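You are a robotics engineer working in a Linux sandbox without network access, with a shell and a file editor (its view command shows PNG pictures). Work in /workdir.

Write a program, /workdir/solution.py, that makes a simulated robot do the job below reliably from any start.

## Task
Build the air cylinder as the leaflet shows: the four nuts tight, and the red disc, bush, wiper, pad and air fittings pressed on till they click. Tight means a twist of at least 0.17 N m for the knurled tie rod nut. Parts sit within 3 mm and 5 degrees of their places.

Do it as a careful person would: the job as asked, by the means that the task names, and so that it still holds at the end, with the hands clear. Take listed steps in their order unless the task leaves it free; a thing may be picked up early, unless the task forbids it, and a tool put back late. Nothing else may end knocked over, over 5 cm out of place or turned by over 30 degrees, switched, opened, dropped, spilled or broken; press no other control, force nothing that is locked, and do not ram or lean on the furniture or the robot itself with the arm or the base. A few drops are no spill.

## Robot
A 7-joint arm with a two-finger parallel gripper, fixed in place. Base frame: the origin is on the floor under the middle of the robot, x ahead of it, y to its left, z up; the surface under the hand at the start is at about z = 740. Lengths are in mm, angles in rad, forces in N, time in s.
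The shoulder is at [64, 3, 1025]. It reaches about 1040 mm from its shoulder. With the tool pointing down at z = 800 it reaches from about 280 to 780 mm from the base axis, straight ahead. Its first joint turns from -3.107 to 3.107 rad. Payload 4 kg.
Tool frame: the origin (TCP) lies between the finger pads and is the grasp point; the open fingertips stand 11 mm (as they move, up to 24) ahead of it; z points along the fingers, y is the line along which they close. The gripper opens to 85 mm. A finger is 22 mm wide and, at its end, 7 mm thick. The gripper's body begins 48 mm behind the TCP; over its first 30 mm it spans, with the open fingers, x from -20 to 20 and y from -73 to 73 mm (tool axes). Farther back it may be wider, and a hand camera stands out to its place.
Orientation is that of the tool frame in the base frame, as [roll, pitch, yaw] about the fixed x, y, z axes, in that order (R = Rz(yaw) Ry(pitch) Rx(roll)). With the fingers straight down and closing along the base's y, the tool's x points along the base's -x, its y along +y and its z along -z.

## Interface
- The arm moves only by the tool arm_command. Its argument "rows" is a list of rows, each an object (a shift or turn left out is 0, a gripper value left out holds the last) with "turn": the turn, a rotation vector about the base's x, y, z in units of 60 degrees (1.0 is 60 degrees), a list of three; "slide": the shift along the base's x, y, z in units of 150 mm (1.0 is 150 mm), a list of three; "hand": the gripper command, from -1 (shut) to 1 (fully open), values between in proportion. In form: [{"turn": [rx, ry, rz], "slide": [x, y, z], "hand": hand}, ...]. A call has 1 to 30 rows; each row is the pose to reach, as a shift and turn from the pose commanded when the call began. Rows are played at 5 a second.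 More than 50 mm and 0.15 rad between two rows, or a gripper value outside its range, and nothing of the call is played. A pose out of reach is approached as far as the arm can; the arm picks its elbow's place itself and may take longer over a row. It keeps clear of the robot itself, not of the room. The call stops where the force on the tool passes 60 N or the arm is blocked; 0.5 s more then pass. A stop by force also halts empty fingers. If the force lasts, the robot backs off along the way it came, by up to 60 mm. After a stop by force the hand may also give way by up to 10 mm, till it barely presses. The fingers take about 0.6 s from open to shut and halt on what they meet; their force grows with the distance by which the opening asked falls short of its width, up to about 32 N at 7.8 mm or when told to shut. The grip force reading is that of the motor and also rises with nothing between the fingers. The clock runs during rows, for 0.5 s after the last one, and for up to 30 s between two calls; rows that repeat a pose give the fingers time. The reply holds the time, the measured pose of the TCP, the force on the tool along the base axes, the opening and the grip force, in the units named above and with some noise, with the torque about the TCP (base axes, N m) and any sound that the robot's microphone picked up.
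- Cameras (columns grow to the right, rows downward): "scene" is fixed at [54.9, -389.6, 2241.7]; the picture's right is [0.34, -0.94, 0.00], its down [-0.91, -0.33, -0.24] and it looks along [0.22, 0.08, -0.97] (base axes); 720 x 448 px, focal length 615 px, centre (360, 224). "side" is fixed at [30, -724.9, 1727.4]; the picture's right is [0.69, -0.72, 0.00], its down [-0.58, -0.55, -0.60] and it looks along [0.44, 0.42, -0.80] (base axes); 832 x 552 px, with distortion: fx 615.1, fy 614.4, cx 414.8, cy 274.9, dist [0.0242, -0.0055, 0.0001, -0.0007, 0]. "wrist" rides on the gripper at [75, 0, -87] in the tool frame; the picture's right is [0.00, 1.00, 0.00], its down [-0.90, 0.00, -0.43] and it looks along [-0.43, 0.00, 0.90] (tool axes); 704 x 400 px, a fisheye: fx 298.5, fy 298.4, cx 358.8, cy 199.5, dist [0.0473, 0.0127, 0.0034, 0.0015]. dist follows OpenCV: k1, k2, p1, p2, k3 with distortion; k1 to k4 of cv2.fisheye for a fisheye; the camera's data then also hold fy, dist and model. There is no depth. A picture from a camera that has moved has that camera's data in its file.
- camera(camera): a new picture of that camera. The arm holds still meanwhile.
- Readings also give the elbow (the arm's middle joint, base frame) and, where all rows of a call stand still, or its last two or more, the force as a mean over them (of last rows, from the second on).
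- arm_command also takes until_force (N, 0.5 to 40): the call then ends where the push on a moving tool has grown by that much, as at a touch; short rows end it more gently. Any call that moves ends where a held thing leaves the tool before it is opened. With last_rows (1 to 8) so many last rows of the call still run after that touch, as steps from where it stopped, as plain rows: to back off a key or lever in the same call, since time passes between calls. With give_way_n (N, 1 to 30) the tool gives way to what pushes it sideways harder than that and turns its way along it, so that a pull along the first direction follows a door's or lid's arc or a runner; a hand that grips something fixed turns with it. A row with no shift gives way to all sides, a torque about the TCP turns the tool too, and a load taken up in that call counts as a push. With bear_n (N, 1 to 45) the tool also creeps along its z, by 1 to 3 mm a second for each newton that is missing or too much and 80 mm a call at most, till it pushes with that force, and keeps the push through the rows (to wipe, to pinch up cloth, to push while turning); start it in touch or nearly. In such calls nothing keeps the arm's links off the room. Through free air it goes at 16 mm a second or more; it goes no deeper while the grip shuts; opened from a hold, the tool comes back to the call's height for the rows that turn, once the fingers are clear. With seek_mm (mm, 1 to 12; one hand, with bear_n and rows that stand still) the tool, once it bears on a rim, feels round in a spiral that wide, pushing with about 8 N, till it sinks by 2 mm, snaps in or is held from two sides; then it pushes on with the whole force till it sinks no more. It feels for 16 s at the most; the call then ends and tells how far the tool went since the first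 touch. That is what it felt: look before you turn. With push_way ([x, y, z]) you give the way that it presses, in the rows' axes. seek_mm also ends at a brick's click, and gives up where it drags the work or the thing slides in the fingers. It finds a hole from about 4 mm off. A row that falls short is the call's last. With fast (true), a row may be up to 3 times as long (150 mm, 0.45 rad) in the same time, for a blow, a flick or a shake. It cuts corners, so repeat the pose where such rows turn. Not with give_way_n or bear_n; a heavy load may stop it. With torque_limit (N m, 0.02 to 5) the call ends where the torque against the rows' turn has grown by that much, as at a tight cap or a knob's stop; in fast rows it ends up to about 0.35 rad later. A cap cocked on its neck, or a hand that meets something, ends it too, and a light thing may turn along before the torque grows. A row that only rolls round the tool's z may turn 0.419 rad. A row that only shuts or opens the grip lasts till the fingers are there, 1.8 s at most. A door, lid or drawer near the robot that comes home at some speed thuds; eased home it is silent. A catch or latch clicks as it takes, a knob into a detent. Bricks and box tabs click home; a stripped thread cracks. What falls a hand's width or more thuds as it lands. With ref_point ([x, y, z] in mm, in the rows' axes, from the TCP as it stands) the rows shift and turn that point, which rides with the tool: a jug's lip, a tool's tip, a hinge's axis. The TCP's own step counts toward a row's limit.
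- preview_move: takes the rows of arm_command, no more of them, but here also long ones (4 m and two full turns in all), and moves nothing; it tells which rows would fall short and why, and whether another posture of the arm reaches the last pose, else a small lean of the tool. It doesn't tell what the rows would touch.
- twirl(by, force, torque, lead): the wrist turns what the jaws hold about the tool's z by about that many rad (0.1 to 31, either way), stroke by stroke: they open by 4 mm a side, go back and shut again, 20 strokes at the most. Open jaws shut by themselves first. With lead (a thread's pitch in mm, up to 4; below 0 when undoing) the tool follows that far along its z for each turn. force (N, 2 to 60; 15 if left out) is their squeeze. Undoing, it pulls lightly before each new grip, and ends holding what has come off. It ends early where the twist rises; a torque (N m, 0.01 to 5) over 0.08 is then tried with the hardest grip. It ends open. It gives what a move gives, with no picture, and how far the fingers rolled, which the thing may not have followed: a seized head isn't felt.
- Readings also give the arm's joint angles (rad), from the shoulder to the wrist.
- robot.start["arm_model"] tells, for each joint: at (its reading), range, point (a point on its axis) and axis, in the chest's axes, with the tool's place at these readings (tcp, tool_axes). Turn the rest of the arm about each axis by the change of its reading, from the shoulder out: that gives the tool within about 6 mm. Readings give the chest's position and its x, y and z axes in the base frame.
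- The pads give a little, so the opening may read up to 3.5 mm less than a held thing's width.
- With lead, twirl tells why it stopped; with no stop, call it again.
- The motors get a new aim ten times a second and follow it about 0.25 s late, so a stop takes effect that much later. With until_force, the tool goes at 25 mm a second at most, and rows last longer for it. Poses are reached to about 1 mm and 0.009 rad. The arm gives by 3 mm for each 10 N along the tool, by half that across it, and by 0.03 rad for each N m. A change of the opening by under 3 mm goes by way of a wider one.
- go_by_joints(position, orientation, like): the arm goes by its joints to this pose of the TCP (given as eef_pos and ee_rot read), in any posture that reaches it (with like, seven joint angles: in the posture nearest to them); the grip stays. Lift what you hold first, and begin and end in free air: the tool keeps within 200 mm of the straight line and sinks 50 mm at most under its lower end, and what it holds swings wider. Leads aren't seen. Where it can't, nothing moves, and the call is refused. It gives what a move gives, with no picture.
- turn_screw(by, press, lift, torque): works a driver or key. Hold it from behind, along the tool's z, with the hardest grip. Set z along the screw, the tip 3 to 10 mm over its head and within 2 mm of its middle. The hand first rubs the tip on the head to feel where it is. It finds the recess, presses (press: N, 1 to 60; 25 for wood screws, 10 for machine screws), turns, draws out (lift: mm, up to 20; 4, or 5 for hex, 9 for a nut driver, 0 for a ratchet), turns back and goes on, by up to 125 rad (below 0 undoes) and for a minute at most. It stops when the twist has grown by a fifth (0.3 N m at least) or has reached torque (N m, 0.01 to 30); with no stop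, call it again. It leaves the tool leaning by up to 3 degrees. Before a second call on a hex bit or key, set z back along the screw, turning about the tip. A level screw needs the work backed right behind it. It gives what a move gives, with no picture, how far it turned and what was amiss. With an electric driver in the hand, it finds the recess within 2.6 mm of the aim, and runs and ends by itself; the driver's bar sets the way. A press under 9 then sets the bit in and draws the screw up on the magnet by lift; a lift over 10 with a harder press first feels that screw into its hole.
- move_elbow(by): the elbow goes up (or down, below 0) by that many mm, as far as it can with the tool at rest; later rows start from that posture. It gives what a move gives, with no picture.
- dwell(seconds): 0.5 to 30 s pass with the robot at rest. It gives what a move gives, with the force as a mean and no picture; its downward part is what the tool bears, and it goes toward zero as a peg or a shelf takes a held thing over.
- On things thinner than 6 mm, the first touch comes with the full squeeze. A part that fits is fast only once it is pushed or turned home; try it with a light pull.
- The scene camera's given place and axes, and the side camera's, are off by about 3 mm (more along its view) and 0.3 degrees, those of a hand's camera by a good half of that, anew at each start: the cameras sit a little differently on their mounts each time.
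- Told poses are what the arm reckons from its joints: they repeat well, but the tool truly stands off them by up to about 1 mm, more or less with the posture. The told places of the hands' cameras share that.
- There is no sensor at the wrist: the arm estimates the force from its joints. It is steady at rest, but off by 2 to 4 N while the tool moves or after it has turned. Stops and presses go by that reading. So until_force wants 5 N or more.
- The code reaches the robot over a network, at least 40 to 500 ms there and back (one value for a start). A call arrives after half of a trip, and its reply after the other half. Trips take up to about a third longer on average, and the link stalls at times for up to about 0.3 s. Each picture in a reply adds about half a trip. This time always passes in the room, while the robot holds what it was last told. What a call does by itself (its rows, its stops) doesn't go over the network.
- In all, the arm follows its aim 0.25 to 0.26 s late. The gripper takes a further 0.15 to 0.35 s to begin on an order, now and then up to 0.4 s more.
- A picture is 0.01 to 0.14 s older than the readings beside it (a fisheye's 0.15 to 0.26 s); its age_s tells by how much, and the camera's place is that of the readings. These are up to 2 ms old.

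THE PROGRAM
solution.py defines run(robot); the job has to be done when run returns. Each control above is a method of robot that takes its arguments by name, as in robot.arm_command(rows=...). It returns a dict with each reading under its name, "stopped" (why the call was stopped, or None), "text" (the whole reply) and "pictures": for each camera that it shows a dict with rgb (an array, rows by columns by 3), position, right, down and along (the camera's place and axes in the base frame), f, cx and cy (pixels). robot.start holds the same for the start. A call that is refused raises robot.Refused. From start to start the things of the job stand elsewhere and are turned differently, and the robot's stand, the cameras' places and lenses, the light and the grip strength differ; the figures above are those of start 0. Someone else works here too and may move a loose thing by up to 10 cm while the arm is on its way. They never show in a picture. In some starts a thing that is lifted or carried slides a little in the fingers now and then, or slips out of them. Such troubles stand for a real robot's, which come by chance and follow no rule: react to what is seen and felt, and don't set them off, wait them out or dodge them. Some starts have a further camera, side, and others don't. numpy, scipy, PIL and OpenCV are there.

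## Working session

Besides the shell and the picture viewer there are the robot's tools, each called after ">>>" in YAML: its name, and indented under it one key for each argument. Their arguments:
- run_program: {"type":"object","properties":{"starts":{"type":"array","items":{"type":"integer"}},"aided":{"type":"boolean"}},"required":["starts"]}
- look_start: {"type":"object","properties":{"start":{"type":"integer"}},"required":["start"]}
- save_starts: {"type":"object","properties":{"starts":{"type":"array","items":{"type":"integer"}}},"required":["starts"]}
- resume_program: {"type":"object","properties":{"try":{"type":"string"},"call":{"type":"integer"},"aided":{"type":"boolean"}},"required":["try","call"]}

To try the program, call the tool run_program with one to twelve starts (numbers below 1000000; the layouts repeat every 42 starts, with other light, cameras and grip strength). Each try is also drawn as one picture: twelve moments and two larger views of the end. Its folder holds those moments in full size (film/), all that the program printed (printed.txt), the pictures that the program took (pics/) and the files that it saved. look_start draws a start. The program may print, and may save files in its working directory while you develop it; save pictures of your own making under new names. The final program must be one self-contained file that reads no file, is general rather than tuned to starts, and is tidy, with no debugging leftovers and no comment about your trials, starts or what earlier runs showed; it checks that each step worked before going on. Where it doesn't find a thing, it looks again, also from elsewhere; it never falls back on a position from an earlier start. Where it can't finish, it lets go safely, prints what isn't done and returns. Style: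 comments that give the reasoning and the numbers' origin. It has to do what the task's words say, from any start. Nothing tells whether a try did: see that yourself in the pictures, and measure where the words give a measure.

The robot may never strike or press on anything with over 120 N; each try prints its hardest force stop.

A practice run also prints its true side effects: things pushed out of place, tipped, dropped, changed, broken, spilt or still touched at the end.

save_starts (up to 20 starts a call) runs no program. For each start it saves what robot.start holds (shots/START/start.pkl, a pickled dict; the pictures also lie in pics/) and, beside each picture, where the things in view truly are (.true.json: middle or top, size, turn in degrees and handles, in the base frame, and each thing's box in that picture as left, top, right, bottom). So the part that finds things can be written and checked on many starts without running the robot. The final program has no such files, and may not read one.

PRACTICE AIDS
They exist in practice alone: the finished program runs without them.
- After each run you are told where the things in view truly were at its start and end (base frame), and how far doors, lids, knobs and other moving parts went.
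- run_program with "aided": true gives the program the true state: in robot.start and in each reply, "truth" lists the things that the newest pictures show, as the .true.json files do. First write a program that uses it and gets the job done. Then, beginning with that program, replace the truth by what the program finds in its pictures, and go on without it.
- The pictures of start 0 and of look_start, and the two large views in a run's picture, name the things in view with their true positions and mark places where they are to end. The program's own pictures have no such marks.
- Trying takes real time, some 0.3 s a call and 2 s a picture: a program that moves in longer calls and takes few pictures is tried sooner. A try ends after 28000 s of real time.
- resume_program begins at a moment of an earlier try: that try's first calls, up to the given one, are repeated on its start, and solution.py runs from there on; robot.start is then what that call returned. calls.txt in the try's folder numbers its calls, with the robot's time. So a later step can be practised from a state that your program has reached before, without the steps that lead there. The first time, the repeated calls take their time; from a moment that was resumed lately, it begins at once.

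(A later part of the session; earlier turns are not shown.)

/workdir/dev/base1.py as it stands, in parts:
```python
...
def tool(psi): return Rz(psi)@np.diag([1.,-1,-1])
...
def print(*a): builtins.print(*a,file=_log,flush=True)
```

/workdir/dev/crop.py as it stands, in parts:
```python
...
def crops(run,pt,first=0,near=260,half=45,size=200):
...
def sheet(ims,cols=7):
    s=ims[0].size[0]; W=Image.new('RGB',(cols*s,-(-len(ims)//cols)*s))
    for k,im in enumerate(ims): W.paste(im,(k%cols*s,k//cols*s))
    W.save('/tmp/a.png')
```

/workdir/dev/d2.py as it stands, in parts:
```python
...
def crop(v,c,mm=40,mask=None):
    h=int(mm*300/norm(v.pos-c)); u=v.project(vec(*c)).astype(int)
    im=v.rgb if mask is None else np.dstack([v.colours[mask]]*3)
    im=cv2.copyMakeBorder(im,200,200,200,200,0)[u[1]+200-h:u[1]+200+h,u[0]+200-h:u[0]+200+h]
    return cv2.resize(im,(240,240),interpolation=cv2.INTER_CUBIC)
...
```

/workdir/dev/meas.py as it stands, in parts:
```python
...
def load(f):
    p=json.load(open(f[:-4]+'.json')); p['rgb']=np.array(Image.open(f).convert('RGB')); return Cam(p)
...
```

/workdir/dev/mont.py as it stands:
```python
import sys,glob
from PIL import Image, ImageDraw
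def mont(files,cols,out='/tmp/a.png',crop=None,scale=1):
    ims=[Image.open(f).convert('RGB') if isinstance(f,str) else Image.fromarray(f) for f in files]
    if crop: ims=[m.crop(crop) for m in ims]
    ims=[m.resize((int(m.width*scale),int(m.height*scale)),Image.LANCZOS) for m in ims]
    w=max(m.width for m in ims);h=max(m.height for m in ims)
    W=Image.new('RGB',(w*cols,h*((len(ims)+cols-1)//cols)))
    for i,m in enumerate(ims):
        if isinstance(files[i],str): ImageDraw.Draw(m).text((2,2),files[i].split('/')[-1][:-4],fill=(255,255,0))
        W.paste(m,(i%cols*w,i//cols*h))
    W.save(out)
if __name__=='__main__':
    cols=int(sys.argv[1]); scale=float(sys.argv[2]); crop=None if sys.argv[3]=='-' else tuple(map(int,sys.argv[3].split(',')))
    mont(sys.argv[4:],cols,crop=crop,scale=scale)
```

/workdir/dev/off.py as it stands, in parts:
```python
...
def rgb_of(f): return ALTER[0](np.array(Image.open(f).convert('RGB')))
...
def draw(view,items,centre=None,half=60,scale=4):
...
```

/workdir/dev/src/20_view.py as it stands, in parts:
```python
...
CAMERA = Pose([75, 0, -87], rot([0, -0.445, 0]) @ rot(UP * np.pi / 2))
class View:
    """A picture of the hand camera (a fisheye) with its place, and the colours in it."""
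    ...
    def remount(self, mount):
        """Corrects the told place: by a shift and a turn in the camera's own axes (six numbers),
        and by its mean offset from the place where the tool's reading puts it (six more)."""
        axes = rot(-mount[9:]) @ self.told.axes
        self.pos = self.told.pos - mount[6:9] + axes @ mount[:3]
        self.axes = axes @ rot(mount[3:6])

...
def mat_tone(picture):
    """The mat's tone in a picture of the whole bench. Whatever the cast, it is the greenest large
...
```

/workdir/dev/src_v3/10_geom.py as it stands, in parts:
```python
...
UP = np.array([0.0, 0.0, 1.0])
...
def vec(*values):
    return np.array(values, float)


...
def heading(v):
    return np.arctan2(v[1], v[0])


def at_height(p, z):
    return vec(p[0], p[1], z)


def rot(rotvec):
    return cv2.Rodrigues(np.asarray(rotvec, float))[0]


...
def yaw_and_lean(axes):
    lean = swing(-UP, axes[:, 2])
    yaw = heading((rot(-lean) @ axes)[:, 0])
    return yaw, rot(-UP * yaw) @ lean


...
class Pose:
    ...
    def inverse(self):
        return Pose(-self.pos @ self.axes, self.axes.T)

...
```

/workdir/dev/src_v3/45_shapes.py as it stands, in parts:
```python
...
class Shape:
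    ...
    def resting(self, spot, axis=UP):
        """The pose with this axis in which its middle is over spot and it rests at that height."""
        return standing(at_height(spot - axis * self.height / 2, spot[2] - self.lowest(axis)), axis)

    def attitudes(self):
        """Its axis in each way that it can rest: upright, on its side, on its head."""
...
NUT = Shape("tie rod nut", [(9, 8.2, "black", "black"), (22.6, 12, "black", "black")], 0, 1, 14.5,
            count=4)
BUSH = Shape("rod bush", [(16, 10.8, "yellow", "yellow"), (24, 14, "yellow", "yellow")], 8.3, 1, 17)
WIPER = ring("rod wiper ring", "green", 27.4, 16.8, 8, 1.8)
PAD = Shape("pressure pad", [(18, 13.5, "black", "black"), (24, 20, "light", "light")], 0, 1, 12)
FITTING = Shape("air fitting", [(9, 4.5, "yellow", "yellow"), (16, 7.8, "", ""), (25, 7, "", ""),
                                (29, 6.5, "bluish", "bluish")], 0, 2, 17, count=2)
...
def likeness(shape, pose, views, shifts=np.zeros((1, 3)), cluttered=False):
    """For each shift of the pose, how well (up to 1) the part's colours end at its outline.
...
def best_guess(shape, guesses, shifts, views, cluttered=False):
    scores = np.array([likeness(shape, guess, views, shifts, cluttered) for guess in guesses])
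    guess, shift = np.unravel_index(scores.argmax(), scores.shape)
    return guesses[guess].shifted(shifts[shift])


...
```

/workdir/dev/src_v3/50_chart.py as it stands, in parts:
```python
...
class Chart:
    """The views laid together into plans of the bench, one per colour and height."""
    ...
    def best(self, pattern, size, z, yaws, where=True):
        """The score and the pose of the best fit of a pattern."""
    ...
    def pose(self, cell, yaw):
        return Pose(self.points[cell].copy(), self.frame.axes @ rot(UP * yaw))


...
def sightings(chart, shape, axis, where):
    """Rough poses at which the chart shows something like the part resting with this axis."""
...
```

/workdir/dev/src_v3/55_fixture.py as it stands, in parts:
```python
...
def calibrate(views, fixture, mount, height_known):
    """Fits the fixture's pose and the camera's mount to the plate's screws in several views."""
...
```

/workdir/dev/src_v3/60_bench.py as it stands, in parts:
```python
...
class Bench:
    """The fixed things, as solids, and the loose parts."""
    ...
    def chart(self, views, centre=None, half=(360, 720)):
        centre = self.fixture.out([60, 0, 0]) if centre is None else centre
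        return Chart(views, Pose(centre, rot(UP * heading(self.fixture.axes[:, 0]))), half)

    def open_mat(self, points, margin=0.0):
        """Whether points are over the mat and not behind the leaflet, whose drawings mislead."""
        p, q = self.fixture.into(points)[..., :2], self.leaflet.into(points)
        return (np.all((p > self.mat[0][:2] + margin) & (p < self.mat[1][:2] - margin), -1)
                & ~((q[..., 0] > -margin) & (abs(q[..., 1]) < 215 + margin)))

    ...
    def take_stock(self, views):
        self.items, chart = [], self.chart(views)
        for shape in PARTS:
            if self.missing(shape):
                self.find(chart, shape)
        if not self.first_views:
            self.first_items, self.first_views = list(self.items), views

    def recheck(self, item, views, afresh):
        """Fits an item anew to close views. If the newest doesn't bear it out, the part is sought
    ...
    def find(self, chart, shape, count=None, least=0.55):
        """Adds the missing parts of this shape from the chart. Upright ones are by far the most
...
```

>>> run_program:
  starts: [94,104,105,106,108,109,110,111,112,113]

```text
start 94: the program ran to its end; ended at 1269 s after 551 calls; force stops 0; side effects: none; picture: runs/059_start94/film.png
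truly, at the start (base frame, mm): barrel seal middle [552.0, 16.0, 747.0], turned -89.0 degrees; piston rod middle [590.0, -396.0, 756.0], turned 51.0 degrees; piston seal middle [617.0, 139.0, 744.0], turned -124.0 degrees; sensor ring middle [698.0, 139.0, 743.0], turned -110.0 degrees; cushion ring middle [488.0, 130.0, 750.0], turned -93.0 degrees; cylinder barrel middle [605.0, -320.0, 772.0], turned -73.0 degrees; cylinder head middle [336.0, -531.0, 758.0], turned -6.0 degrees; retaining disc middle [477.0, 37.0, 752.0], turned -93.0 degrees; knurled tie rod nut middle [402.0, -78.0, 751.0], turned -106.0 degrees; knurled tie rod nut middle [615.0, -230.0, 751.0], turned -71.0 degrees; knurled tie rod nut middle [605.0, -63.0, 751.0], turned -64.0 degrees; knurled tie rod nut middle [375.0, 31.0, 751.0], turned 98.0 degrees; rod bush middle [379.0, -225.0, 752.0], turned -145.0 degrees; rod wiper ring middle [408.0, 140.0, 744.0], turned -87.0 degrees; pressure pad middle [341.0, 101.0, 752.0], turned 25.0 degrees; air fitting middle [605.0, -520.0, 755.0], turned 89.0 degrees
truly, at the end (base frame, mm): barrel seal middle [509.0, -150.0, 774.0], turned -115.0 degrees; piston rod middle [510.0, -150.0, 835.0], turned 80.0 degrees; piston seal middle [510.0, -150.0, 792.0], turned -96.0 degrees; sensor ring middle [510.0, -149.0, 799.0], turned -102.0 degrees; cushion ring middle [510.0, -150.0, 813.0], turned -163.0 degrees; cylinder barrel middle [510.0, -150.0, 808.0], turned -56.0 degrees; cylinder head middle [510.0, -164.0, 852.0], turned -90.0 degrees; retaining disc middle [510.0, -150.0, 806.0], turned -94.0 degrees; knurled tie rod nut middle [480.0, -180.0, 869.0], turned -140.0 degrees; knurled tie rod nut middle [540.0, -180.0, 869.0], turned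 -72.0 degrees; knurled tie rod nut middle [540.0, -120.0, 869.0], turned -103.0 degrees; knurled tie rod nut middle [480.0, -120.0, 869.0], turned 85.0 degrees; rod bush middle [510.0, -149.0, 866.0], turned -113.0 degrees; rod wiper ring middle [510.0, -149.0, 882.0], turned -86.0 degrees; pressure pad middle [510.0, -150.0, 903.0], turned 11.0 degrees; air fitting middle [510.0, -92.0, 778.0], turned 88.0 degrees
Trying again to fit the barrel seal: the barrel seal could not be got between the fingers.

start 104: the program ran to its end; ended at 1341 s after 567 calls; force stops 0; side effects: none; picture: runs/059_start104/film.png
truly, at the start (base frame, mm): barrel seal middle [438.0, 517.0, 746.0], turned -35.0 degrees; piston rod middle [404.0, 267.0, 808.0], turned -22.0 degrees; piston seal middle [339.0, 600.0, 752.0], turned -44.0 degrees; sensor ring middle [269.0, 655.0, 748.0], turned -45.0 degrees; cushion ring middle [279.0, 339.0, 743.0], turned -72.0 degrees; cylinder barrel middle [616.0, 297.0, 772.0], turned -9.0 degrees; cylinder head middle [578.0, 48.0, 758.0], turned 108.0 degrees; retaining disc middle [347.0, 472.0, 752.0], turned -47.0 degrees; knurled tie rod nut middle [499.0, 196.0, 751.0], turned 85.0 degrees; knurled tie rod nut middle [351.0, 329.0, 751.0], turned -75.0 degrees; knurled tie rod nut middle [459.0, 114.0, 751.0], turned -42.0 degrees; knurled tie rod nut middle [723.0, 158.0, 751.0], turned 102.0 degrees; rod bush middle [756.0, 247.0, 752.0], turned -158.0 degrees; rod wiper ring middle [207.0, 534.0, 744.0], turned -69.0 degrees; pressure pad middle [175.0, 438.0, 752.0], turned -145.0 degrees; air fitting middle [684.0, 332.0, 755.0], turned 125.0 degrees
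truly, at the end (base frame, mm): barrel seal middle [502.0, 361.0, 774.0], turned -54.0 degrees; piston rod middle [502.0, 361.0, 836.0], turned -22.0 degrees; piston seal middle [502.0, 361.0, 792.0], turned -44.0 degrees; sensor ring middle [502.0, 361.0, 799.0], turned -83.0 degrees; cushion ring middle [502.0, 361.0, 813.0], turned -122.0 degrees; cylinder barrel middle [502.0, 361.0, 808.0], turned -11.0 degrees; cylinder head middle [512.0, 350.0, 852.0], turned -45.0 degrees; retaining disc middle [502.0, 361.0, 806.0], turned -46.0 degrees; knurled tie rod nut middle [502.0, 318.0, 869.0], turned 74.0 degrees; knurled tie rod nut middle [502.0, 403.0, 869.0], turned -130.0 degrees; knurled tie rod nut middle [544.0, 361.0, 869.0], turned -51.0 degrees; knurled tie rod nut middle [460.0, 361.0, 869.0], turned 98.0 degrees; rod bush middle [502.0, 361.0, 866.0], turned -143.0 degrees; rod wiper ring middle [502.0, 361.0, 882.0], turned -67.0 degrees; pressure pad middle [502.0, 361.0, 903.0], turned -146.0 degrees; air fitting middle [542.0, 320.0, 863.0], turned 124.0 degrees
Trying again to fit the sensor ring: the sensor ring could not be got between the fingers.
Trying again to fit the pressure pad: the arm did not get through (stopped in row 15: the held thing left the tool; the commanded pose is now the measured one).

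start 105: the program ran to its end; ended at 1317 s after 570 calls; force stops 0; side effects: none; picture: runs/059_start105/film.png
truly, at the start (base frame, mm): barrel seal middle [576.0, -17.0, 746.0], turned -92.0 degrees; piston rod middle [606.0, -296.0, 808.0], turned 9.0 degrees; piston seal middle [600.0, 144.0, 749.0], turned -107.0 degrees; sensor ring middle [609.0, 223.0, 743.0], turned -95.0 degrees; cushion ring middle [361.0, 116.0, 743.0], turned -69.0 degrees; cylinder barrel middle [366.0, -323.0, 772.0], turned -66.0 degrees; cylinder head middle [588.0, -463.0, 758.0], turned 106.0 degrees; retaining disc middle [475.0, 35.0, 752.0], turned -90.0 degrees; knurled tie rod nut middle [419.0, 16.0, 751.0], turned 2.0 degrees; knurled tie rod nut middle [394.0, -215.0, 751.0], turned 22.0 degrees; knurled tie rod nut middle [396.0, -148.0, 751.0], turned 150.0 degrees; knurled tie rod nut middle [450.0, -245.0, 752.0], turned -28.0 degrees; rod bush middle [627.0, -222.0, 752.0], turned 20.0 degrees; rod wiper ring middle [532.0, 178.0, 744.0], turned -113.0 degrees; pressure pad middle [342.0, 16.0, 752.0], turned -30.0 degrees; air fitting middle [512.0, -561.0, 755.0], turned 67.0 degrees
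truly, at the end (base frame, mm): barrel seal middle [510.0, -149.0, 774.0], turned -76.0 degrees; piston rod middle [510.0, -150.0, 835.0], turned 8.0 degrees; piston seal middle [510.0, -150.0, 792.0], turned 168.0 degrees; sensor ring middle [510.0, -149.0, 799.0], turned -102.0 degrees; cushion ring middle [510.0, -150.0, 813.0], turned -111.0 degrees; cylinder barrel middle [510.0, -149.0, 808.0], turned -67.0 degrees; cylinder head middle [510.0, -165.0, 852.0], turned -91.0 degrees; retaining disc middle [510.0, -150.0, 806.0], turned -81.0 degrees; knurled tie rod nut middle [480.0, -180.0, 869.0], turned -2.0 degrees; knurled tie rod nut middle [480.0, -120.0, 869.0], turned 28.0 degrees; knurled tie rod nut middle [540.0, -120.0, 869.0], turned 134.0 degrees; knurled tie rod nut middle [540.0, -180.0, 869.0], turned -40.0 degrees; rod bush middle [510.0, -150.0, 866.0], turned 47.0 degrees; rod wiper ring middle [510.0, -150.0, 882.0], turned 165.0 degrees; pressure pad middle [510.0, -150.0, 903.0], turned -77.0 degrees; air fitting middle [509.0, -208.0, 863.0], turned 68.0 degrees
Trying again to fit the tie rod nut: the tie rod nut is not where it was.

start 106: the program ran to its end; ended at 1457 s after 677 calls; force stops 0; side effects: none; picture: runs/059_start106/film.png
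truly, at the start (base frame, mm): barrel seal middle [594.0, 104.0, 746.0], turned -91.0 degrees; piston rod middle [371.0, -54.0, 808.0], turned 90.0 degrees; piston seal middle [665.0, 145.0, 744.0], turned -87.0 degrees; sensor ring middle [570.0, 305.0, 751.0], turned -90.0 degrees; cushion ring middle [397.0, 163.0, 743.0], turned -102.0 degrees; cylinder barrel middle [552.0, -211.0, 772.0], turned -19.0 degrees; cylinder head middle [622.0, -397.0, 758.0], turned 171.0 degrees; retaining disc middle [470.0, 130.0, 752.0], turned -93.0 degrees; knurled tie rod nut middle [675.0, -3.0, 751.0], turned 165.0 degrees; knurled tie rod nut middle [315.0, -329.0, 751.0], turned -80.0 degrees; knurled tie rod nut middle [347.0, 122.0, 751.0], turned 80.0 degrees; knurled tie rod nut middle [415.0, -149.0, 751.0], turned 90.0 degrees; rod bush middle [667.0, -104.0, 752.0], turned 139.0 degrees; rod wiper ring middle [403.0, 282.0, 744.0], turned -113.0 degrees; pressure pad middle [335.0, 190.0, 752.0], turned 178.0 degrees; air fitting middle [317.0, -239.0, 755.0], turned -15.0 degrees
truly, at the end (base frame, mm): barrel seal middle [510.0, -50.0, 774.0], turned -156.0 degrees; piston rod middle [510.0, -50.0, 835.0], turned -58.0 degrees; piston seal middle [510.0, -50.0, 792.0], turned 106.0 degrees; sensor ring middle [510.0, -49.0, 799.0], turned -88.0 degrees; cushion ring middle [510.0, -50.0, 813.0], turned -143.0 degrees; cylinder barrel middle [510.0, -49.0, 808.0], turned -19.0 degrees; cylinder head middle [510.0, -64.0, 852.0], turned -91.0 degrees; retaining disc middle [510.0, -50.0, 806.0], turned -93.0 degrees; knurled tie rod nut middle [480.0, -80.0, 869.0], turned 99.0 degrees; knurled tie rod nut middle [480.0, -20.0, 869.0], turned -93.0 degrees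; knurled tie rod nut middle [540.0, -80.0, 869.0], turned 65.0 degrees; knurled tie rod nut middle [540.0, -20.0, 869.0], turned 21.0 degrees; rod bush middle [510.0, -49.0, 866.0], turned 165.0 degrees; rod wiper ring middle [510.0, -49.0, 882.0], turned -111.0 degrees; pressure pad middle [510.0, -50.0, 903.0], turned 177.0 degrees; air fitting middle [509.0, -107.0, 863.0], turned -13.0 degrees
Trying again to fit the rod bush: the arm did not get through (stopped in row 1: the held thing left the tool; the commanded pose is now the measured one).
Trying again to fit the rod bush: the arm did not get through (stopped in row 12: the held thing left the tool; the commanded pose is now the measured one).

start 108: the program ran to its end; ended at 1403 s after 600 calls; force stops 0; side effects: none; picture: runs/059_start108/film.png
truly, at the start (base frame, mm): barrel seal middle [381.0, 564.0, 750.0], turned -40.0 degrees; piston rod middle [704.0, 355.0, 808.0], turned 162.0 degrees; piston seal middle [270.0, 651.0, 751.0], turned -45.0 degrees; sensor ring middle [343.0, 733.0, 743.0], turned -26.0 degrees; cushion ring middle [190.0, 474.0, 743.0], turned -30.0 degrees; cylinder barrel middle [481.0, 582.0, 772.0], turned -23.0 degrees; cylinder head middle [808.0, 296.0, 758.0], turned 160.0 degrees; retaining disc middle [311.0, 502.0, 752.0], turned -45.0 degrees; knurled tie rod nut middle [597.0, 448.0, 751.0], turned -2.0 degrees; knurled tie rod nut middle [527.0, 476.0, 751.0], turned 16.0 degrees; knurled tie rod nut middle [340.0, 371.0, 751.0], turned -2.0 degrees; knurled tie rod nut middle [323.0, 280.0, 751.0], turned 56.0 degrees; rod bush middle [607.0, 322.0, 752.0], turned 138.0 degrees; rod wiper ring middle [130.0, 506.0, 744.0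], turned -34.0 degrees; pressure pad middle [249.0, 435.0, 752.0], turned -111.0 degrees; air fitting middle [368.0, 190.0, 755.0], turned 111.0 degrees
truly, at the end (base frame, mm): barrel seal middle [466.0, 396.0, 774.0], turned -39.0 degrees; piston rod middle [466.0, 396.0, 835.0], turned 131.0 degrees; piston seal middle [467.0, 396.0, 792.0], turned -97.0 degrees; sensor ring middle [467.0, 396.0, 799.0], turned 19.0 degrees; cushion ring middle [466.0, 396.0, 813.0], turned 29.0 degrees; cylinder barrel middle [466.0, 396.0, 808.0], turned -10.0 degrees; cylinder head middle [477.0, 385.0, 852.0], turned -45.0 degrees; retaining disc middle [466.0, 396.0, 806.0], turned -46.0 degrees; knurled tie rod nut middle [509.0, 396.0, 869.0], turned -16.0 degrees; knurled tie rod nut middle [467.0, 438.0, 869.0], turned -65.0 degrees; knurled tie rod nut middle [467.0, 354.0, 869.0], turned -37.0 degrees; knurled tie rod nut middle [424.0, 396.0, 869.0], turned -90.0 degrees; rod bush middle [466.0, 396.0, 866.0], turned 151.0 degrees; rod wiper ring middle [466.0, 396.0, 882.0], turned -32.0 degrees; pressure pad middle [466.0, 396.0, 903.0], turned -111.0 degrees; air fitting middle [507.0, 355.0, 863.0], turned 111.0 degrees
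Trying again to fit the cylinder head: the cylinder head has turned in the fingers.
Trying again to fit the cylinder head: the arm did not get through (stopped in row 10: the held thing left the tool; the commanded pose is now the measured one).
Trying again to fit the tie rod nut: the arm did not get through (stopped in row 10: the held thing left the tool; the commanded pose is now the measured one).

start 109: the program ran to its end; ended at 1445 s after 662 calls; force stops 0; side effects: none; picture: runs/059_start109/film.png
truly, at the start (base frame, mm): barrel seal middle [593.0, 36.0, 746.0], turned -93.0 degrees; piston rod middle [623.0, -145.0, 808.0], turned -164.0 degrees; piston seal middle [640.0, 201.0, 744.0], turned -103.0 degrees; sensor ring middle [635.0, 283.0, 743.0], turned -82.0 degrees; cushion ring middle [375.0, 158.0, 743.0], turned -95.0 degrees; cylinder barrel middle [626.0, -251.0, 772.0], turned -60.0 degrees; cylinder head middle [665.0, -425.0, 758.0], turned 164.0 degrees; retaining disc middle [475.0, 85.0, 752.0], turned -90.0 degrees; knurled tie rod nut middle [372.0, -210.0, 751.0], turned 19.0 degrees; knurled tie rod nut middle [520.0, -275.0, 751.0], turned 39.0 degrees; knurled tie rod nut middle [329.0, 3.0, 751.0], turned 88.0 degrees; knurled tie rod nut middle [310.0, -458.0, 751.0], turned 176.0 degrees; rod bush middle [336.0, -313.0, 752.0], turned 22.0 degrees; rod wiper ring middle [393.0, 239.0, 744.0], turned -105.0 degrees; pressure pad middle [448.0, -206.0, 752.0], turned -136.0 degrees; air fitting middle [307.0, -214.0, 755.0], turned -110.0 degrees
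truly, at the end (base frame, mm): barrel seal middle [510.0, -100.0, 774.0], turned -99.0 degrees; piston rod middle [510.0, -99.0, 836.0], turned -147.0 degrees; piston seal middle [510.0, -99.0, 792.0], turned 33.0 degrees; sensor ring middle [510.0, -100.0, 799.0], turned -102.0 degrees; cushion ring middle [510.0, -100.0, 813.0], turned -177.0 degrees; cylinder barrel middle [510.0, -99.0, 808.0], turned -59.0 degrees; cylinder head middle [510.0, -114.0, 852.0], turned -90.0 degrees; retaining disc middle [510.0, -99.0, 806.0], turned -88.0 degrees; knurled tie rod nut middle [480.0, -130.0, 869.0], turned -29.0 degrees; knurled tie rod nut middle [540.0, -70.0, 869.0], turned 61.0 degrees; knurled tie rod nut middle [480.0, -70.0, 869.0], turned 157.0 degrees; knurled tie rod nut middle [540.0, -130.0, 869.0], turned 164.0 degrees; rod bush middle [510.0, -99.0, 866.0], turned 39.0 degrees; rod wiper ring middle [510.0, -99.0, 882.0], turned -104.0 degrees; pressure pad middle [510.0, -99.0, 903.0], turned -122.0 degrees; air fitting middle [510.0, -42.0, 778.0], turned -90.0 degrees
Trying again to fit the barrel seal: the barrel seal could not be got between the fingers.
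Trying again to fit the piston seal: the arm did not get through (stopped in row 16: the held thing left the tool; the commanded pose is now the measured one).
Trying again to fit the sensor ring: the arm did not get through (stopped in row 1: the held thing left the tool; the commanded pose is now the measured one).
Trying again to fit the cushion ring: the arm did not get through (stopped in row 11: the held thing left the tool; the commanded pose is now the measured one).
Trying again to fit the tie rod nut: the arm did not get through (stopped in row 6: the held thing left the tool; the commanded pose is now the measured one).
Trying again to fit the air fitting: the air fitting has moved.

start 110: the program ran to its end; ended at 1046 s after 451 calls; force stops 0; side effects: none; picture: runs/059_start110/film.png
truly, at the start (base frame, mm): barrel seal middle [594.0, 179.0, 748.0], turned -90.0 degrees; piston rod middle [358.0, -188.0, 808.0], turned 130.0 degrees; piston seal middle [611.0, 291.0, 744.0], turned -89.0 degrees; sensor ring middle [513.0, 397.0, 743.0], turned -91.0 degrees; cushion ring middle [353.0, 136.0, 743.0], turned -85.0 degrees; cylinder barrel middle [599.0, -204.0, 772.0], turned 173.0 degrees; cylinder head middle [516.0, -400.0, 758.0], turned 13.0 degrees; retaining disc middle [476.0, 180.0, 752.0], turned -86.0 degrees; knurled tie rod nut middle [593.0, -134.0, 751.0], turned 34.0 degrees; knurled tie rod nut middle [606.0, -79.0, 751.0], turned 147.0 degrees; knurled tie rod nut middle [408.0, 149.0, 751.0], turned 86.0 degrees; knurled tie rod nut middle [733.0, -208.0, 751.0], turned -66.0 degrees; rod bush middle [318.0, 15.0, 752.0], turned 49.0 degrees; rod wiper ring middle [397.0, 343.0, 744.0], turned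 -121.0 degrees; pressure pad middle [393.0, -26.0, 752.0], turned -32.0 degrees; air fitting middle [615.0, -357.0, 755.0], turned 90.0 degrees
truly, at the end (base frame, mm): barrel seal middle [510.0, 1.0, 774.0], turned -179.0 degrees; piston rod middle [510.0, 0.0, 835.0], turned 129.0 degrees; piston seal middle [510.0, 0.0, 792.0], turned -164.0 degrees; sensor ring middle [510.0, 0.0, 799.0], turned -62.0 degrees; cushion ring middle [510.0, 0.0, 813.0], turned -46.0 degrees; cylinder barrel middle [510.0, 0.0, 808.0], turned 173.0 degrees; cylinder head middle [510.0, -15.0, 852.0], turned -90.0 degrees; retaining disc middle [510.0, 0.0, 806.0], turned -86.0 degrees; knurled tie rod nut middle [480.0, -30.0, 870.0], turned 147.0 degrees; knurled tie rod nut middle [540.0, 30.0, 870.0], turned -65.0 degrees; knurled tie rod nut middle [408.0, 280.0, 752.0], turned -150.0 degrees; knurled tie rod nut middle [526.0, -24.0, 870.0], turned -40.0 degrees; rod bush middle [318.0, 15.0, 752.0], turned 49.0 degrees; rod wiper ring middle [397.0, 343.0, 744.0], turned -121.0 degrees; pressure pad middle [393.0, -26.0, 752.0], turned -32.0 degrees; air fitting middle [615.0, -357.0, 755.0], turned 90.0 degrees
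Trying again to fit the tie rod nut: the arm did not get through (stopped in row 1: the held thing left the tool; the commanded pose is now the measured one).
Trying again to fit the tie rod nut: the arm did not get through (stopped in row 1: the held thing left the tool; the commanded pose is now the measured one).
Trying again to fit the tie rod nut: the wrist did not get round.
Trying again to fit the tie rod nut: the tie rod nut has fallen off.
Trying again to fit the tie rod nut: the tie rod nut can't be reached.
Trying again to fit the tie rod nut: the tie rod nut can't be reached.
Trying again to fit the tie rod nut: the tie rod nut can't be reached.
Trying again to fit the tie rod nut: the tie rod nut can't be reached.
Trying again to fit the tie rod nut: the tie rod nut can't be reached.
Trying again to fit the tie rod nut: the tie rod nut can't be reached.
Stopped: the tie rod nut can't be reached.
Not done: fit tie rod nut (2), tighten tie rod nut (4), retighten tie rod nut (4), fit rod bush (1), fit rod wiper ring (1), fit pressure pad (1), fit air fitting (2).

start 111: the program ran to its end; ended at 1514 s after 585 calls; force stops 0; side effects: none; picture: runs/059_start111/film.png
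truly, at the start (base frame, mm): barrel seal middle [366.0, 588.0, 750.0], turned -38.0 degrees; piston rod middle [412.0, 235.0, 808.0], turned -164.0 degrees; piston seal middle [287.0, 632.0, 750.0], turned -53.0 degrees; sensor ring middle [346.0, 698.0, 743.0], turned -41.0 degrees; cushion ring middle [217.0, 512.0, 743.0], turned -69.0 degrees; cylinder barrel middle [651.0, 322.0, 772.0], turned 10.0 degrees; cylinder head middle [759.0, 209.0, 758.0], turned -120.0 degrees; retaining disc middle [311.0, 502.0, 752.0], turned -45.0 degrees; knurled tie rod nut middle [288.0, 397.0, 751.0], turned -14.0 degrees; knurled tie rod nut middle [454.0, 613.0, 751.0], turned 147.0 degrees; knurled tie rod nut middle [570.0, 109.0, 751.0], turned 87.0 degrees; knurled tie rod nut middle [463.0, 177.0, 751.0], turned -125.0 degrees; rod bush middle [529.0, 166.0, 752.0], turned 166.0 degrees; rod wiper ring middle [165.0, 624.0, 749.0], turned -29.0 degrees; pressure pad middle [178.0, 723.0, 752.0], turned -90.0 degrees; air fitting middle [339.0, 333.0, 755.0], turned 19.0 degrees
truly, at the end (base frame, mm): barrel seal middle [467.0, 396.0, 774.0], turned -38.0 degrees; piston rod middle [467.0, 396.0, 835.0], turned 139.0 degrees; piston seal middle [466.0, 396.0, 792.0], turned -154.0 degrees; sensor ring middle [467.0, 397.0, 799.0], turned -38.0 degrees; cushion ring middle [467.0, 397.0, 813.0], turned -29.0 degrees; cylinder barrel middle [466.0, 396.0, 808.0], turned 11.0 degrees; cylinder head middle [477.0, 386.0, 852.0], turned -45.0 degrees; retaining disc middle [467.0, 396.0, 806.0], turned -60.0 degrees; knurled tie rod nut middle [467.0, 438.0, 869.0], turned -46.0 degrees; knurled tie rod nut middle [424.0, 396.0, 869.0], turned -166.0 degrees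; knurled tie rod nut middle [509.0, 396.0, 869.0], turned 60.0 degrees; knurled tie rod nut middle [467.0, 354.0, 869.0], turned -141.0 degrees; rod bush middle [466.0, 397.0, 866.0], turned 166.0 degrees; rod wiper ring middle [466.0, 397.0, 882.0], turned -115.0 degrees; pressure pad middle [467.0, 396.0, 903.0], turned -103.0 degrees; air fitting middle [507.0, 355.0, 863.0], turned 17.0 degrees

start 112: the program ran to its end; ended at 1197 s after 528 calls; force stops 0; side effects: none; picture: runs/059_start112/film.png
truly, at the start (base frame, mm): barrel seal middle [570.0, 235.0, 750.0], turned -90.0 degrees; piston rod middle [471.0, -47.0, 808.0], turned 123.0 degrees; piston seal middle [544.0, 328.0, 749.0], turned -76.0 degrees; sensor ring middle [495.0, 442.0, 747.0], turned -91.0 degrees; cushion ring middle [401.0, 201.0, 743.0], turned -112.0 degrees; cylinder barrel middle [375.0, -9.0, 772.0], turned 147.0 degrees; cylinder head middle [707.0, -263.0, 758.0], turned 170.0 degrees; retaining disc middle [475.0, 235.0, 752.0], turned -90.0 degrees; knurled tie rod nut middle [331.0, 194.0, 751.0], turned 139.0 degrees; knurled tie rod nut middle [583.0, 175.0, 751.0], turned 156.0 degrees; knurled tie rod nut middle [407.0, 358.0, 751.0], turned 167.0 degrees; knurled tie rod nut middle [605.0, 123.0, 751.0], turned -71.0 degrees; rod bush middle [369.0, -225.0, 752.0], turned -137.0 degrees; rod wiper ring middle [481.0, 320.0, 752.0], turned -90.0 degrees; pressure pad middle [345.0, 334.0, 752.0], turned 12.0 degrees; air fitting middle [505.0, -254.0, 755.0], turned 59.0 degrees
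truly, at the end (base frame, mm): barrel seal middle [510.0, 51.0, 774.0], turned -91.0 degrees; piston rod middle [510.0, 51.0, 836.0], turned 123.0 degrees; piston seal middle [510.0, 51.0, 792.0], turned -80.0 degrees; sensor ring middle [510.0, 50.0, 799.0], turned -117.0 degrees; cushion ring middle [510.0, 50.0, 813.0], turned -131.0 degrees; cylinder barrel middle [510.0, 50.0, 808.0], turned 146.0 degrees; cylinder head middle [510.0, 36.0, 852.0], turned -90.0 degrees; retaining disc middle [510.0, 51.0, 806.0], turned -103.0 degrees; knurled tie rod nut middle [540.0, 20.0, 869.0], turned 118.0 degrees; knurled tie rod nut middle [480.0, 20.0, 869.0], turned 131.0 degrees; knurled tie rod nut middle [480.0, 80.0, 869.0], turned 147.0 degrees; knurled tie rod nut middle [540.0, 80.0, 869.0], turned -115.0 degrees; rod bush middle [510.0, 51.0, 866.0], turned -136.0 degrees; rod wiper ring middle [510.0, 51.0, 882.0], turned -90.0 degrees; pressure pad middle [510.0, 51.0, 903.0], turned 12.0 degrees; air fitting middle [510.0, 108.0, 778.0], turned -38.0 degrees

start 113: the program ran to its end; ended at 1230 s after 539 calls; force stops 0; side effects: none; picture: runs/059_start113/film.png
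truly, at the start (base frame, mm): barrel seal middle [447.0, 535.0, 742.0], turned -53.0 degrees; piston rod middle [603.0, 348.0, 808.0], turned 47.0 degrees; piston seal middle [393.0, 611.0, 744.0], turned -27.0 degrees; sensor ring middle [350.0, 685.0, 743.0], turned -31.0 degrees; cushion ring middle [257.0, 500.0, 751.0], turned -44.0 degrees; cylinder barrel middle [512.0, 457.0, 772.0], turned 175.0 degrees; cylinder head middle [824.0, 178.0, 758.0], turned 48.0 degrees; retaining disc middle [314.0, 431.0, 752.0], turned -49.0 degrees; knurled tie rod nut middle [268.0, 310.0, 751.0], turned 173.0 degrees; knurled tie rod nut middle [589.0, 272.0, 751.0], turned 16.0 degrees; knurled tie rod nut middle [545.0, 46.0, 751.0], turned -158.0 degrees; knurled tie rod nut middle [613.0, 211.0, 751.0], turned -179.0 degrees; rod bush middle [323.0, 297.0, 752.0], turned -132.0 degrees; rod wiper ring middle [217.0, 463.0, 744.0], turned -53.0 degrees; pressure pad middle [203.0, 388.0, 752.0], turned 141.0 degrees; air fitting middle [486.0, 112.0, 755.0], turned 77.0 degrees
truly, at the end (base frame, mm): barrel seal middle [466.0, 325.0, 774.0], turned -54.0 degrees; piston rod middle [467.0, 325.0, 835.0], turned 46.0 degrees; piston seal middle [467.0, 325.0, 792.0], turned -29.0 degrees; sensor ring middle [467.0, 325.0, 799.0], turned -28.0 degrees; cushion ring middle [467.0, 325.0, 813.0], turned -90.0 degrees; cylinder barrel middle [466.0, 325.0, 808.0], turned 176.0 degrees; cylinder head middle [477.0, 315.0, 852.0], turned -46.0 degrees; retaining disc middle [467.0, 325.0, 806.0], turned -45.0 degrees; knurled tie rod nut middle [467.0, 283.0, 869.0], turned -165.0 degrees; knurled tie rod nut middle [467.0, 368.0, 869.0], turned -8.0 degrees;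 knurled tie rod nut middle [424.0, 325.0, 869.0], turned -169.0 degrees; knurled tie rod nut middle [509.0, 325.0, 869.0], turned 169.0 degrees; rod bush middle [467.0, 326.0, 866.0], turned -120.0 degrees; rod wiper ring middle [467.0, 326.0, 882.0], turned -114.0 degrees; pressure pad middle [467.0, 325.0, 903.0], turned 144.0 degrees; air fitting middle [426.0, 366.0, 778.0], turned -101.0 degrees
Trying again to fit the tie rod nut: the tie rod nut has moved.
```

```bash
cd /workdir/dev; grep -n "left the tool" ../runs/059_start110/calls.txt | cut -c1-200; sed -n '330,333p' ../runs/059_start110/calls.txt | cut -c1-250; python -c "
from crop import *
ims=crops('059_start110',(528,-22,868),290,330,half=55)
print(len(ims)); sheet(ims[:21])"
```

```text
330 732.0 s arm_command
331 732.1 s camera
332 733.3 s arm_command
333 734.1 s arm_command
36
```

View /tmp/a.png

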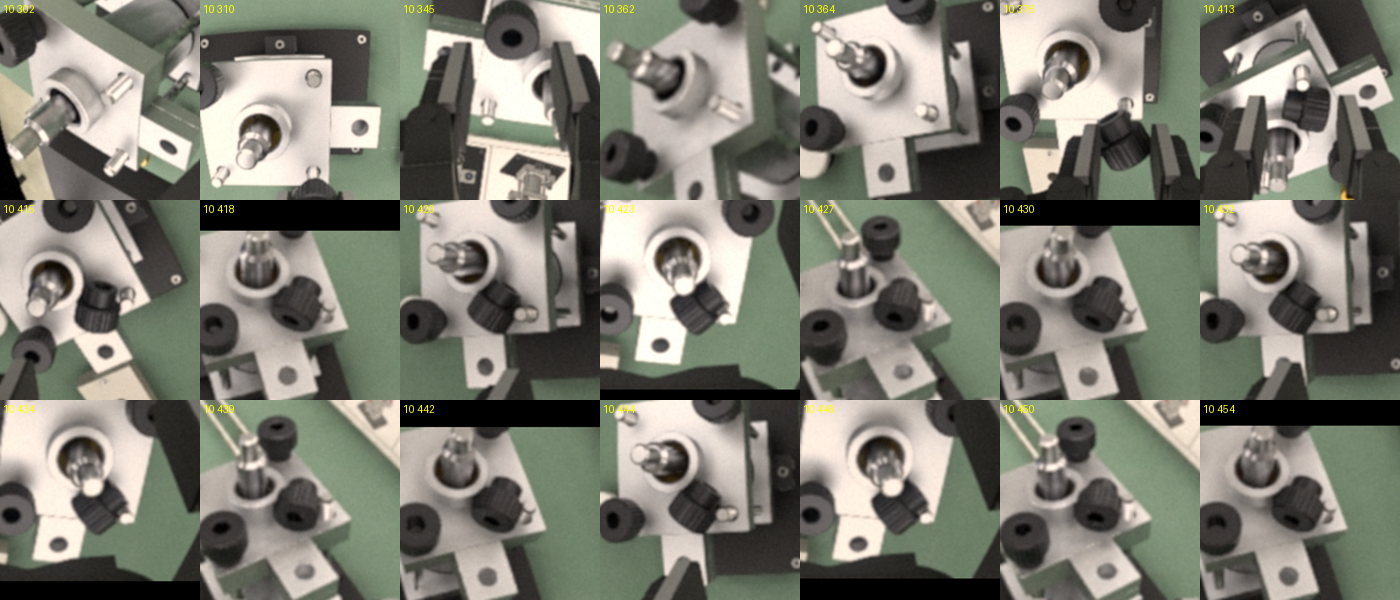

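```bash
cd /workdir/runs/059_start110; sed -n '340,416p' calls.txt | awk '{printf "%s:%s%s ", $1,$2,($4=="camera"?"P":"")}'; echo; ls pics | grep -E '^(3[6-9]|40)[0-9]_wrist.png' | tr '\n' ' '; python - <<'EOF'
import glob
from PIL import Image, ImageDraw
fs=[f for f in sorted(glob.glob('pics/*_wrist.png')) if 365<int(f[5:8])<410][-6:]
W=Image.new('RGB',(1380,600))
for k,f in enumerate(fs):
    im=Image.open(f).convert('RGB').crop((205,130,512,330)).resize((460,300),Image.BICUBIC); ImageDraw.Draw(im).text((3,3),f,fill='yellow'); W.paste(im,(k%3*460,k//3*300))
W.save('/tmp/a.png')
EOF
```

```text
340:743.5 341:745.1 342:746.7 343:748.3 344:750.0 345:751.6 346:753.2 347:754.7 348:756.3 349:757.9 350:759.5 351:761.1 352:762.6 353:764.2 354:765.8 355:767.4 356:769.0 357:770.6 358:772.1 359:773.7 360:775.3 361:776.6 362:777.7 363:780.3 364:781.5 365:782.5 366:783.5 367:783.6P 368:787.5 369:787.6P 370:788.8 371:791.0 372:791.0P 373:793.3 374:793.3P 375:795.3 376:795.5P 377:811.8 378:811.9P 379:820.6 380:820.7P 381:824.5 382:827.1 383:827.2P 384:829.4 385:829.5P 386:831.5 387:831.5P 388:845.6 389:845.7P 390:854.2 391:854.3P 392:858.0 393:860.6 394:860.7P 395:863.0 396:863.0P 397:865.0 398:865.1P 399:878.5 400:878.6P 401:887.4 402:887.6P 403:891.9 404:894.5 405:894.5P 406:896.8 407:896.9P 408:898.9 409:899.0P 410:912.3 411:912.4P 412:921.5 413:921.6P 414:925.5 415:928.1 416:928.1P 
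360_wrist.png 362_wrist.png 364_wrist.png 367_wrist.png 369_wrist.png 371_wrist.png 376_wrist.png 
```

View /tmp/a.png

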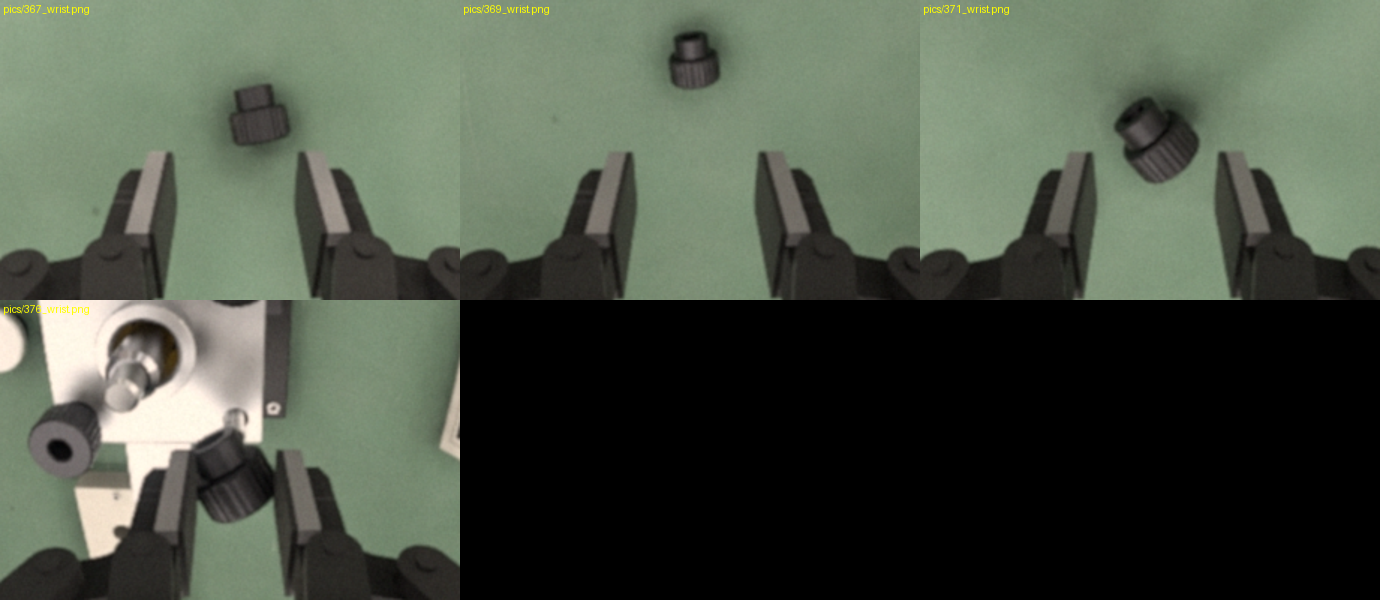

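```bash
cd /workdir/dev; export OMP_NUM_THREADS=1 OPENBLAS_NUM_THREADS=1; cat > un.py <<'EOF'
# offline views from an unaided (final) run
exec(open('/workdir/dev/off.py').read())
def nums(run): return sorted(int(f.split('/')[-1].split('_')[0]) for f in glob.glob('/workdir/runs/%s/pics/*_wrist.json'%run))
def uv_(run,n,opening=85,mount=np.zeros(12)):
    f='/workdir/runs/%s/pics/%03d_wrist'%(run,n); p=json.load(open(f+'.json')); p['rgb']=rgb_of(f+'.png')
    u,_,vt=np.linalg.svd(np.array([p[k] for k in ("right","down","along")]).T)
    return View(p,Pose(p['position'],u@vt)*CAMERA.inverse(),opening,mount,mat_tone({'rgb':rgb_of('/workdir/runs/%s/pics/000_wrist.png'%run)}))
def setup(run):
    N=nums(run); V=[uv_(run,n) for n in N[1:14]]; close=[uv_(run,n) for n in N[14:19]]
    s,F=Chart(V,Pose([400,0,740]),(450,800)).best(fixture_pattern,130,16,np.arange(-1.5,1.51,0.1))
    F,m,_=calibrate(close,F,np.zeros(12),False)
    for v in V: v.remount(m)
    b=Bench(Pose(F.pos,rot(UP*heading(F.axes[:,0]))),V); b.take_stock(V); return b,m
EOF
python - <<'EOF'
exec(open('/workdir/dev/un.py').read())
log=lambda *a:None
R='059_start110'; b,m=setup(R); log=print
b.items=[i for i in b.items if i.shape in (BUSH,WIPER,PAD,FITTING)]
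for n in (360,362,364,367,369,371):
    v=uv_(R,n,36,m); print(n,v.pos,yaw_and_lean(v.tool.axes))
v=uv_(R,367,36,m); c=at_height(v.pos,b.z)
it=b.find(b.chart([uv_(R,n,85,m) for n in (360,362,364)],c,(60,60)),NUT,1)[0]
it=b.recheck(it,[v],True); print(it.middle,it.pose.axis)
for n in (369,371):
    it=b.recheck(it,list(it.views)+[uv_(R,n,36,m)],False); print(it.middle,it.pose.axis)
EOF
cd ../runs; python - <<'EOF'
import glob,re,collections,numpy as np
D=collections.defaultdict(list)
for f in glob.glob('0[3-5]*/log.txt'):
    L=open(f).read().split('\n')
    for i,l in enumerate(L):
        if l.startswith('HELD'):
            m=re.search(r' o ([\d.]+)',L[i-1])
            if m: D[l[5:].split(' [')[0]].append(float(m[1]))
for k,v in D.items(): print(k,len(v),np.percentile(v,[0,2,50,98]).round(1),sorted(v)[-6:])
EOF
```

```text
360 [ 549.67 -244.75 1060.83] (np.float64(1.1040609896082156), array([ 0.  , -0.45,  0.  ]))
362 [ 699.44 -193.76 1059.82] (np.float64(1.268224399362747), array([ 0.  , -0.44,  0.  ]))
364 [ 602.63  -69.91 1060.72] (np.float64(1.4367622073104054), array([ 0.  , -0.44,  0.  ]))
367 [ 720.78 -225.64  940.83] (np.float64(1.2368976597689487), array([ 0.  , -0.45,  0.  ]))
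369 [ 747.62 -160.21  957.5 ] (np.float64(1.3159747303381495), array([0., 0., 0.]))
371 [ 782.99 -176.92  886.6 ] (np.float64(0.7921067774774517), array([0., 0., 0.]))
   find tie rod nut 0.99/0.60@730,-231,11,0 0.93/0.52@730,-232,12,90 0.77/0.52@730,-231,11,179
  recheck tie rod nut 1 [ 729.4  -232.84  751.64] moved [-0.62 -1.45 -0.  ] tilt 0.0 s 0.54 False
   find tie rod nut 0.95/0.55@729,-232,11,0 0.86/0.45@727,-234,11,90 0.71/0.45@729,-234,11,179
[ 729.4  -232.85  751.64] [0. 0. 1.]
  recheck tie rod nut 2 [ 729.82 -232.83  751.64] moved [ 0.41  0.02 -0.  ] tilt 0.0 s 0.61 False
[ 729.82 -232.83  751.64] [-0.  0.  1.]
  recheck tie rod nut 3 [ 729.86 -232.82  751.64] moved [ 0.04  0.01 -0.  ] tilt 0.0 s 0.47 True
   find tie rod nut 0.92/0.59@728,-234,11,90 0.92/0.58@733,-231,11,0 0.59/0.44@728,-233,11,179
[ 728.81 -234.87  752.34] [ 0.55  0.84 -0.  ]
rod wiper ring 87 [27.1 27.2 27.5 28.1] [28.1, 28.1, 28.1, 28.1, 28.1, 28.2]
rod bush 94 [26.7 26.8 27.6 28.1] [28.1, 28.1, 28.1, 28.1, 28.1, 28.1]
pressure pad 98 [38.8 39.1 39.6 40. ] [40.0, 40.0, 40.0, 40.0, 40.0, 40.0]
air fitting 165 [13.4 13.5 14.  16.8] [16.8, 16.8, 16.8, 16.8, 17.2, 17.2]
barrel seal 96 [56.8 56.8 57.8 58.1] [58.1, 58.1, 58.1, 58.1, 58.1, 58.1]
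piston rod 105 [15.2 15.5 15.8 16.1] [16.0, 16.1, 16.1, 16.1, 16.1, 16.1]
piston seal 95 [48.3 48.3 49.1 49.3] [49.3, 49.3, 49.3, 49.3, 49.3, 49.3]
sensor ring 105 [44.4 44.6 45.6 46.1] [46.1, 46.1, 46.1, 46.1, 46.1, 46.1]
retaining disc 81 [47.9 48.1 48.8 49. ] [48.9, 49.0, 49.0, 49.0, 49.0, 49.0]
cushion ring 89 [32.8 32.8 33.6 34. ] [34.0, 34.0, 34.0, 34.0, 34.0, 34.1]
cylinder barrel 96 [54.7 54.7 55.5 56.2] [56.0, 56.1, 56.1, 56.2, 56.2, 56.2]
cylinder head 127 [32.6 32.6 32.8 34.1] [34.1, 34.1, 34.1, 34.1, 34.1, 34.1]
tie rod nut 390 [23.  23.  23.6 24.1] [24.1, 24.1, 24.1, 24.1, 24.2, 24.2]
```

```bash
cd /workdir/dev; export OMP_NUM_THREADS=1 OPENBLAS_NUM_THREADS=1; python - <<'EOF'
exec(open('/workdir/dev/un.py').read())
log=lambda *a:None
R='059_start110'; b,m=setup(R); pickle.dump((b.z,m),open('/tmp/m110.pkl','wb'))
ims=[]
shifts = vec(*[(x, y, 0) for x in range(-4, 5) for y in range(-4, 5)]) * 1.2
for n in (362,367,369,371):
    v=uv_(R,n,36,m); spot=vec(730,-232,b.z)
    G=[NUT.resting(spot,rot(UP*a)@NUT.attitudes()[1]) for a in np.arange(24)*np.pi/12]
    print(n,np.array([likeness(NUT,g,[v],shifts).max() for g in G]))
    p=best_guess(NUT,G,shifts,[v]); a=draw(v,[(NUT,p)],half=35)
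    v.rgb=np.dstack([v.colours['black']]*3); ims+=[np.vstack([a,draw(v,[(NUT,p)],half=35)])]
    c=b.chart([v],spot,(110,110)); print([(round(s,2),round(heading(p.axis)/np.pi*12,1)) for s,p in sightings(c,NUT,NUT.attitudes()[1],b.open_mat(c.points))[:2]])
Image.fromarray(np.hstack(ims)).save('/tmp/a.png')
EOF
```

```text
362 [0.48 0.52 0.51 0.55 0.4  0.41 0.38 0.56 0.54 0.52 0.74 0.51 0.45 0.4  0.41 0.37 0.42 0.63 0.61 0.44 0.44 0.46 0.48 0.44]
[(np.float64(0.62), np.float64(-12.0)), (np.float64(0.35), np.float64(-1.5))]
367 [0.39 0.44 0.33 0.32 0.32 0.39 0.37 0.3  0.34 0.33 0.44 0.39 0.33 0.36 0.28 0.28 0.29 0.55 0.5  0.31 0.26 0.3  0.39 0.36]
[(np.float64(0.83), np.float64(-6.0))]
369 [0.4  0.45 0.42 0.42 0.46 0.5  0.49 0.48 0.39 0.43 0.48 0.43 0.38 0.42 0.36 0.35 0.45 0.61 0.59 0.44 0.34 0.36 0.46 0.33]
[(np.float64(0.78), np.float64(0.0))]
371 [0.42 0.39 0.48 0.56 0.62 0.46 0.44 0.44 0.34 0.35 0.45 0.4  0.4  0.4  0.38 0.42 0.49 0.59 0.65 0.42 0.36 0.28 0.4  0.42]
[(np.float64(0.66), np.float64(3.0))]
```

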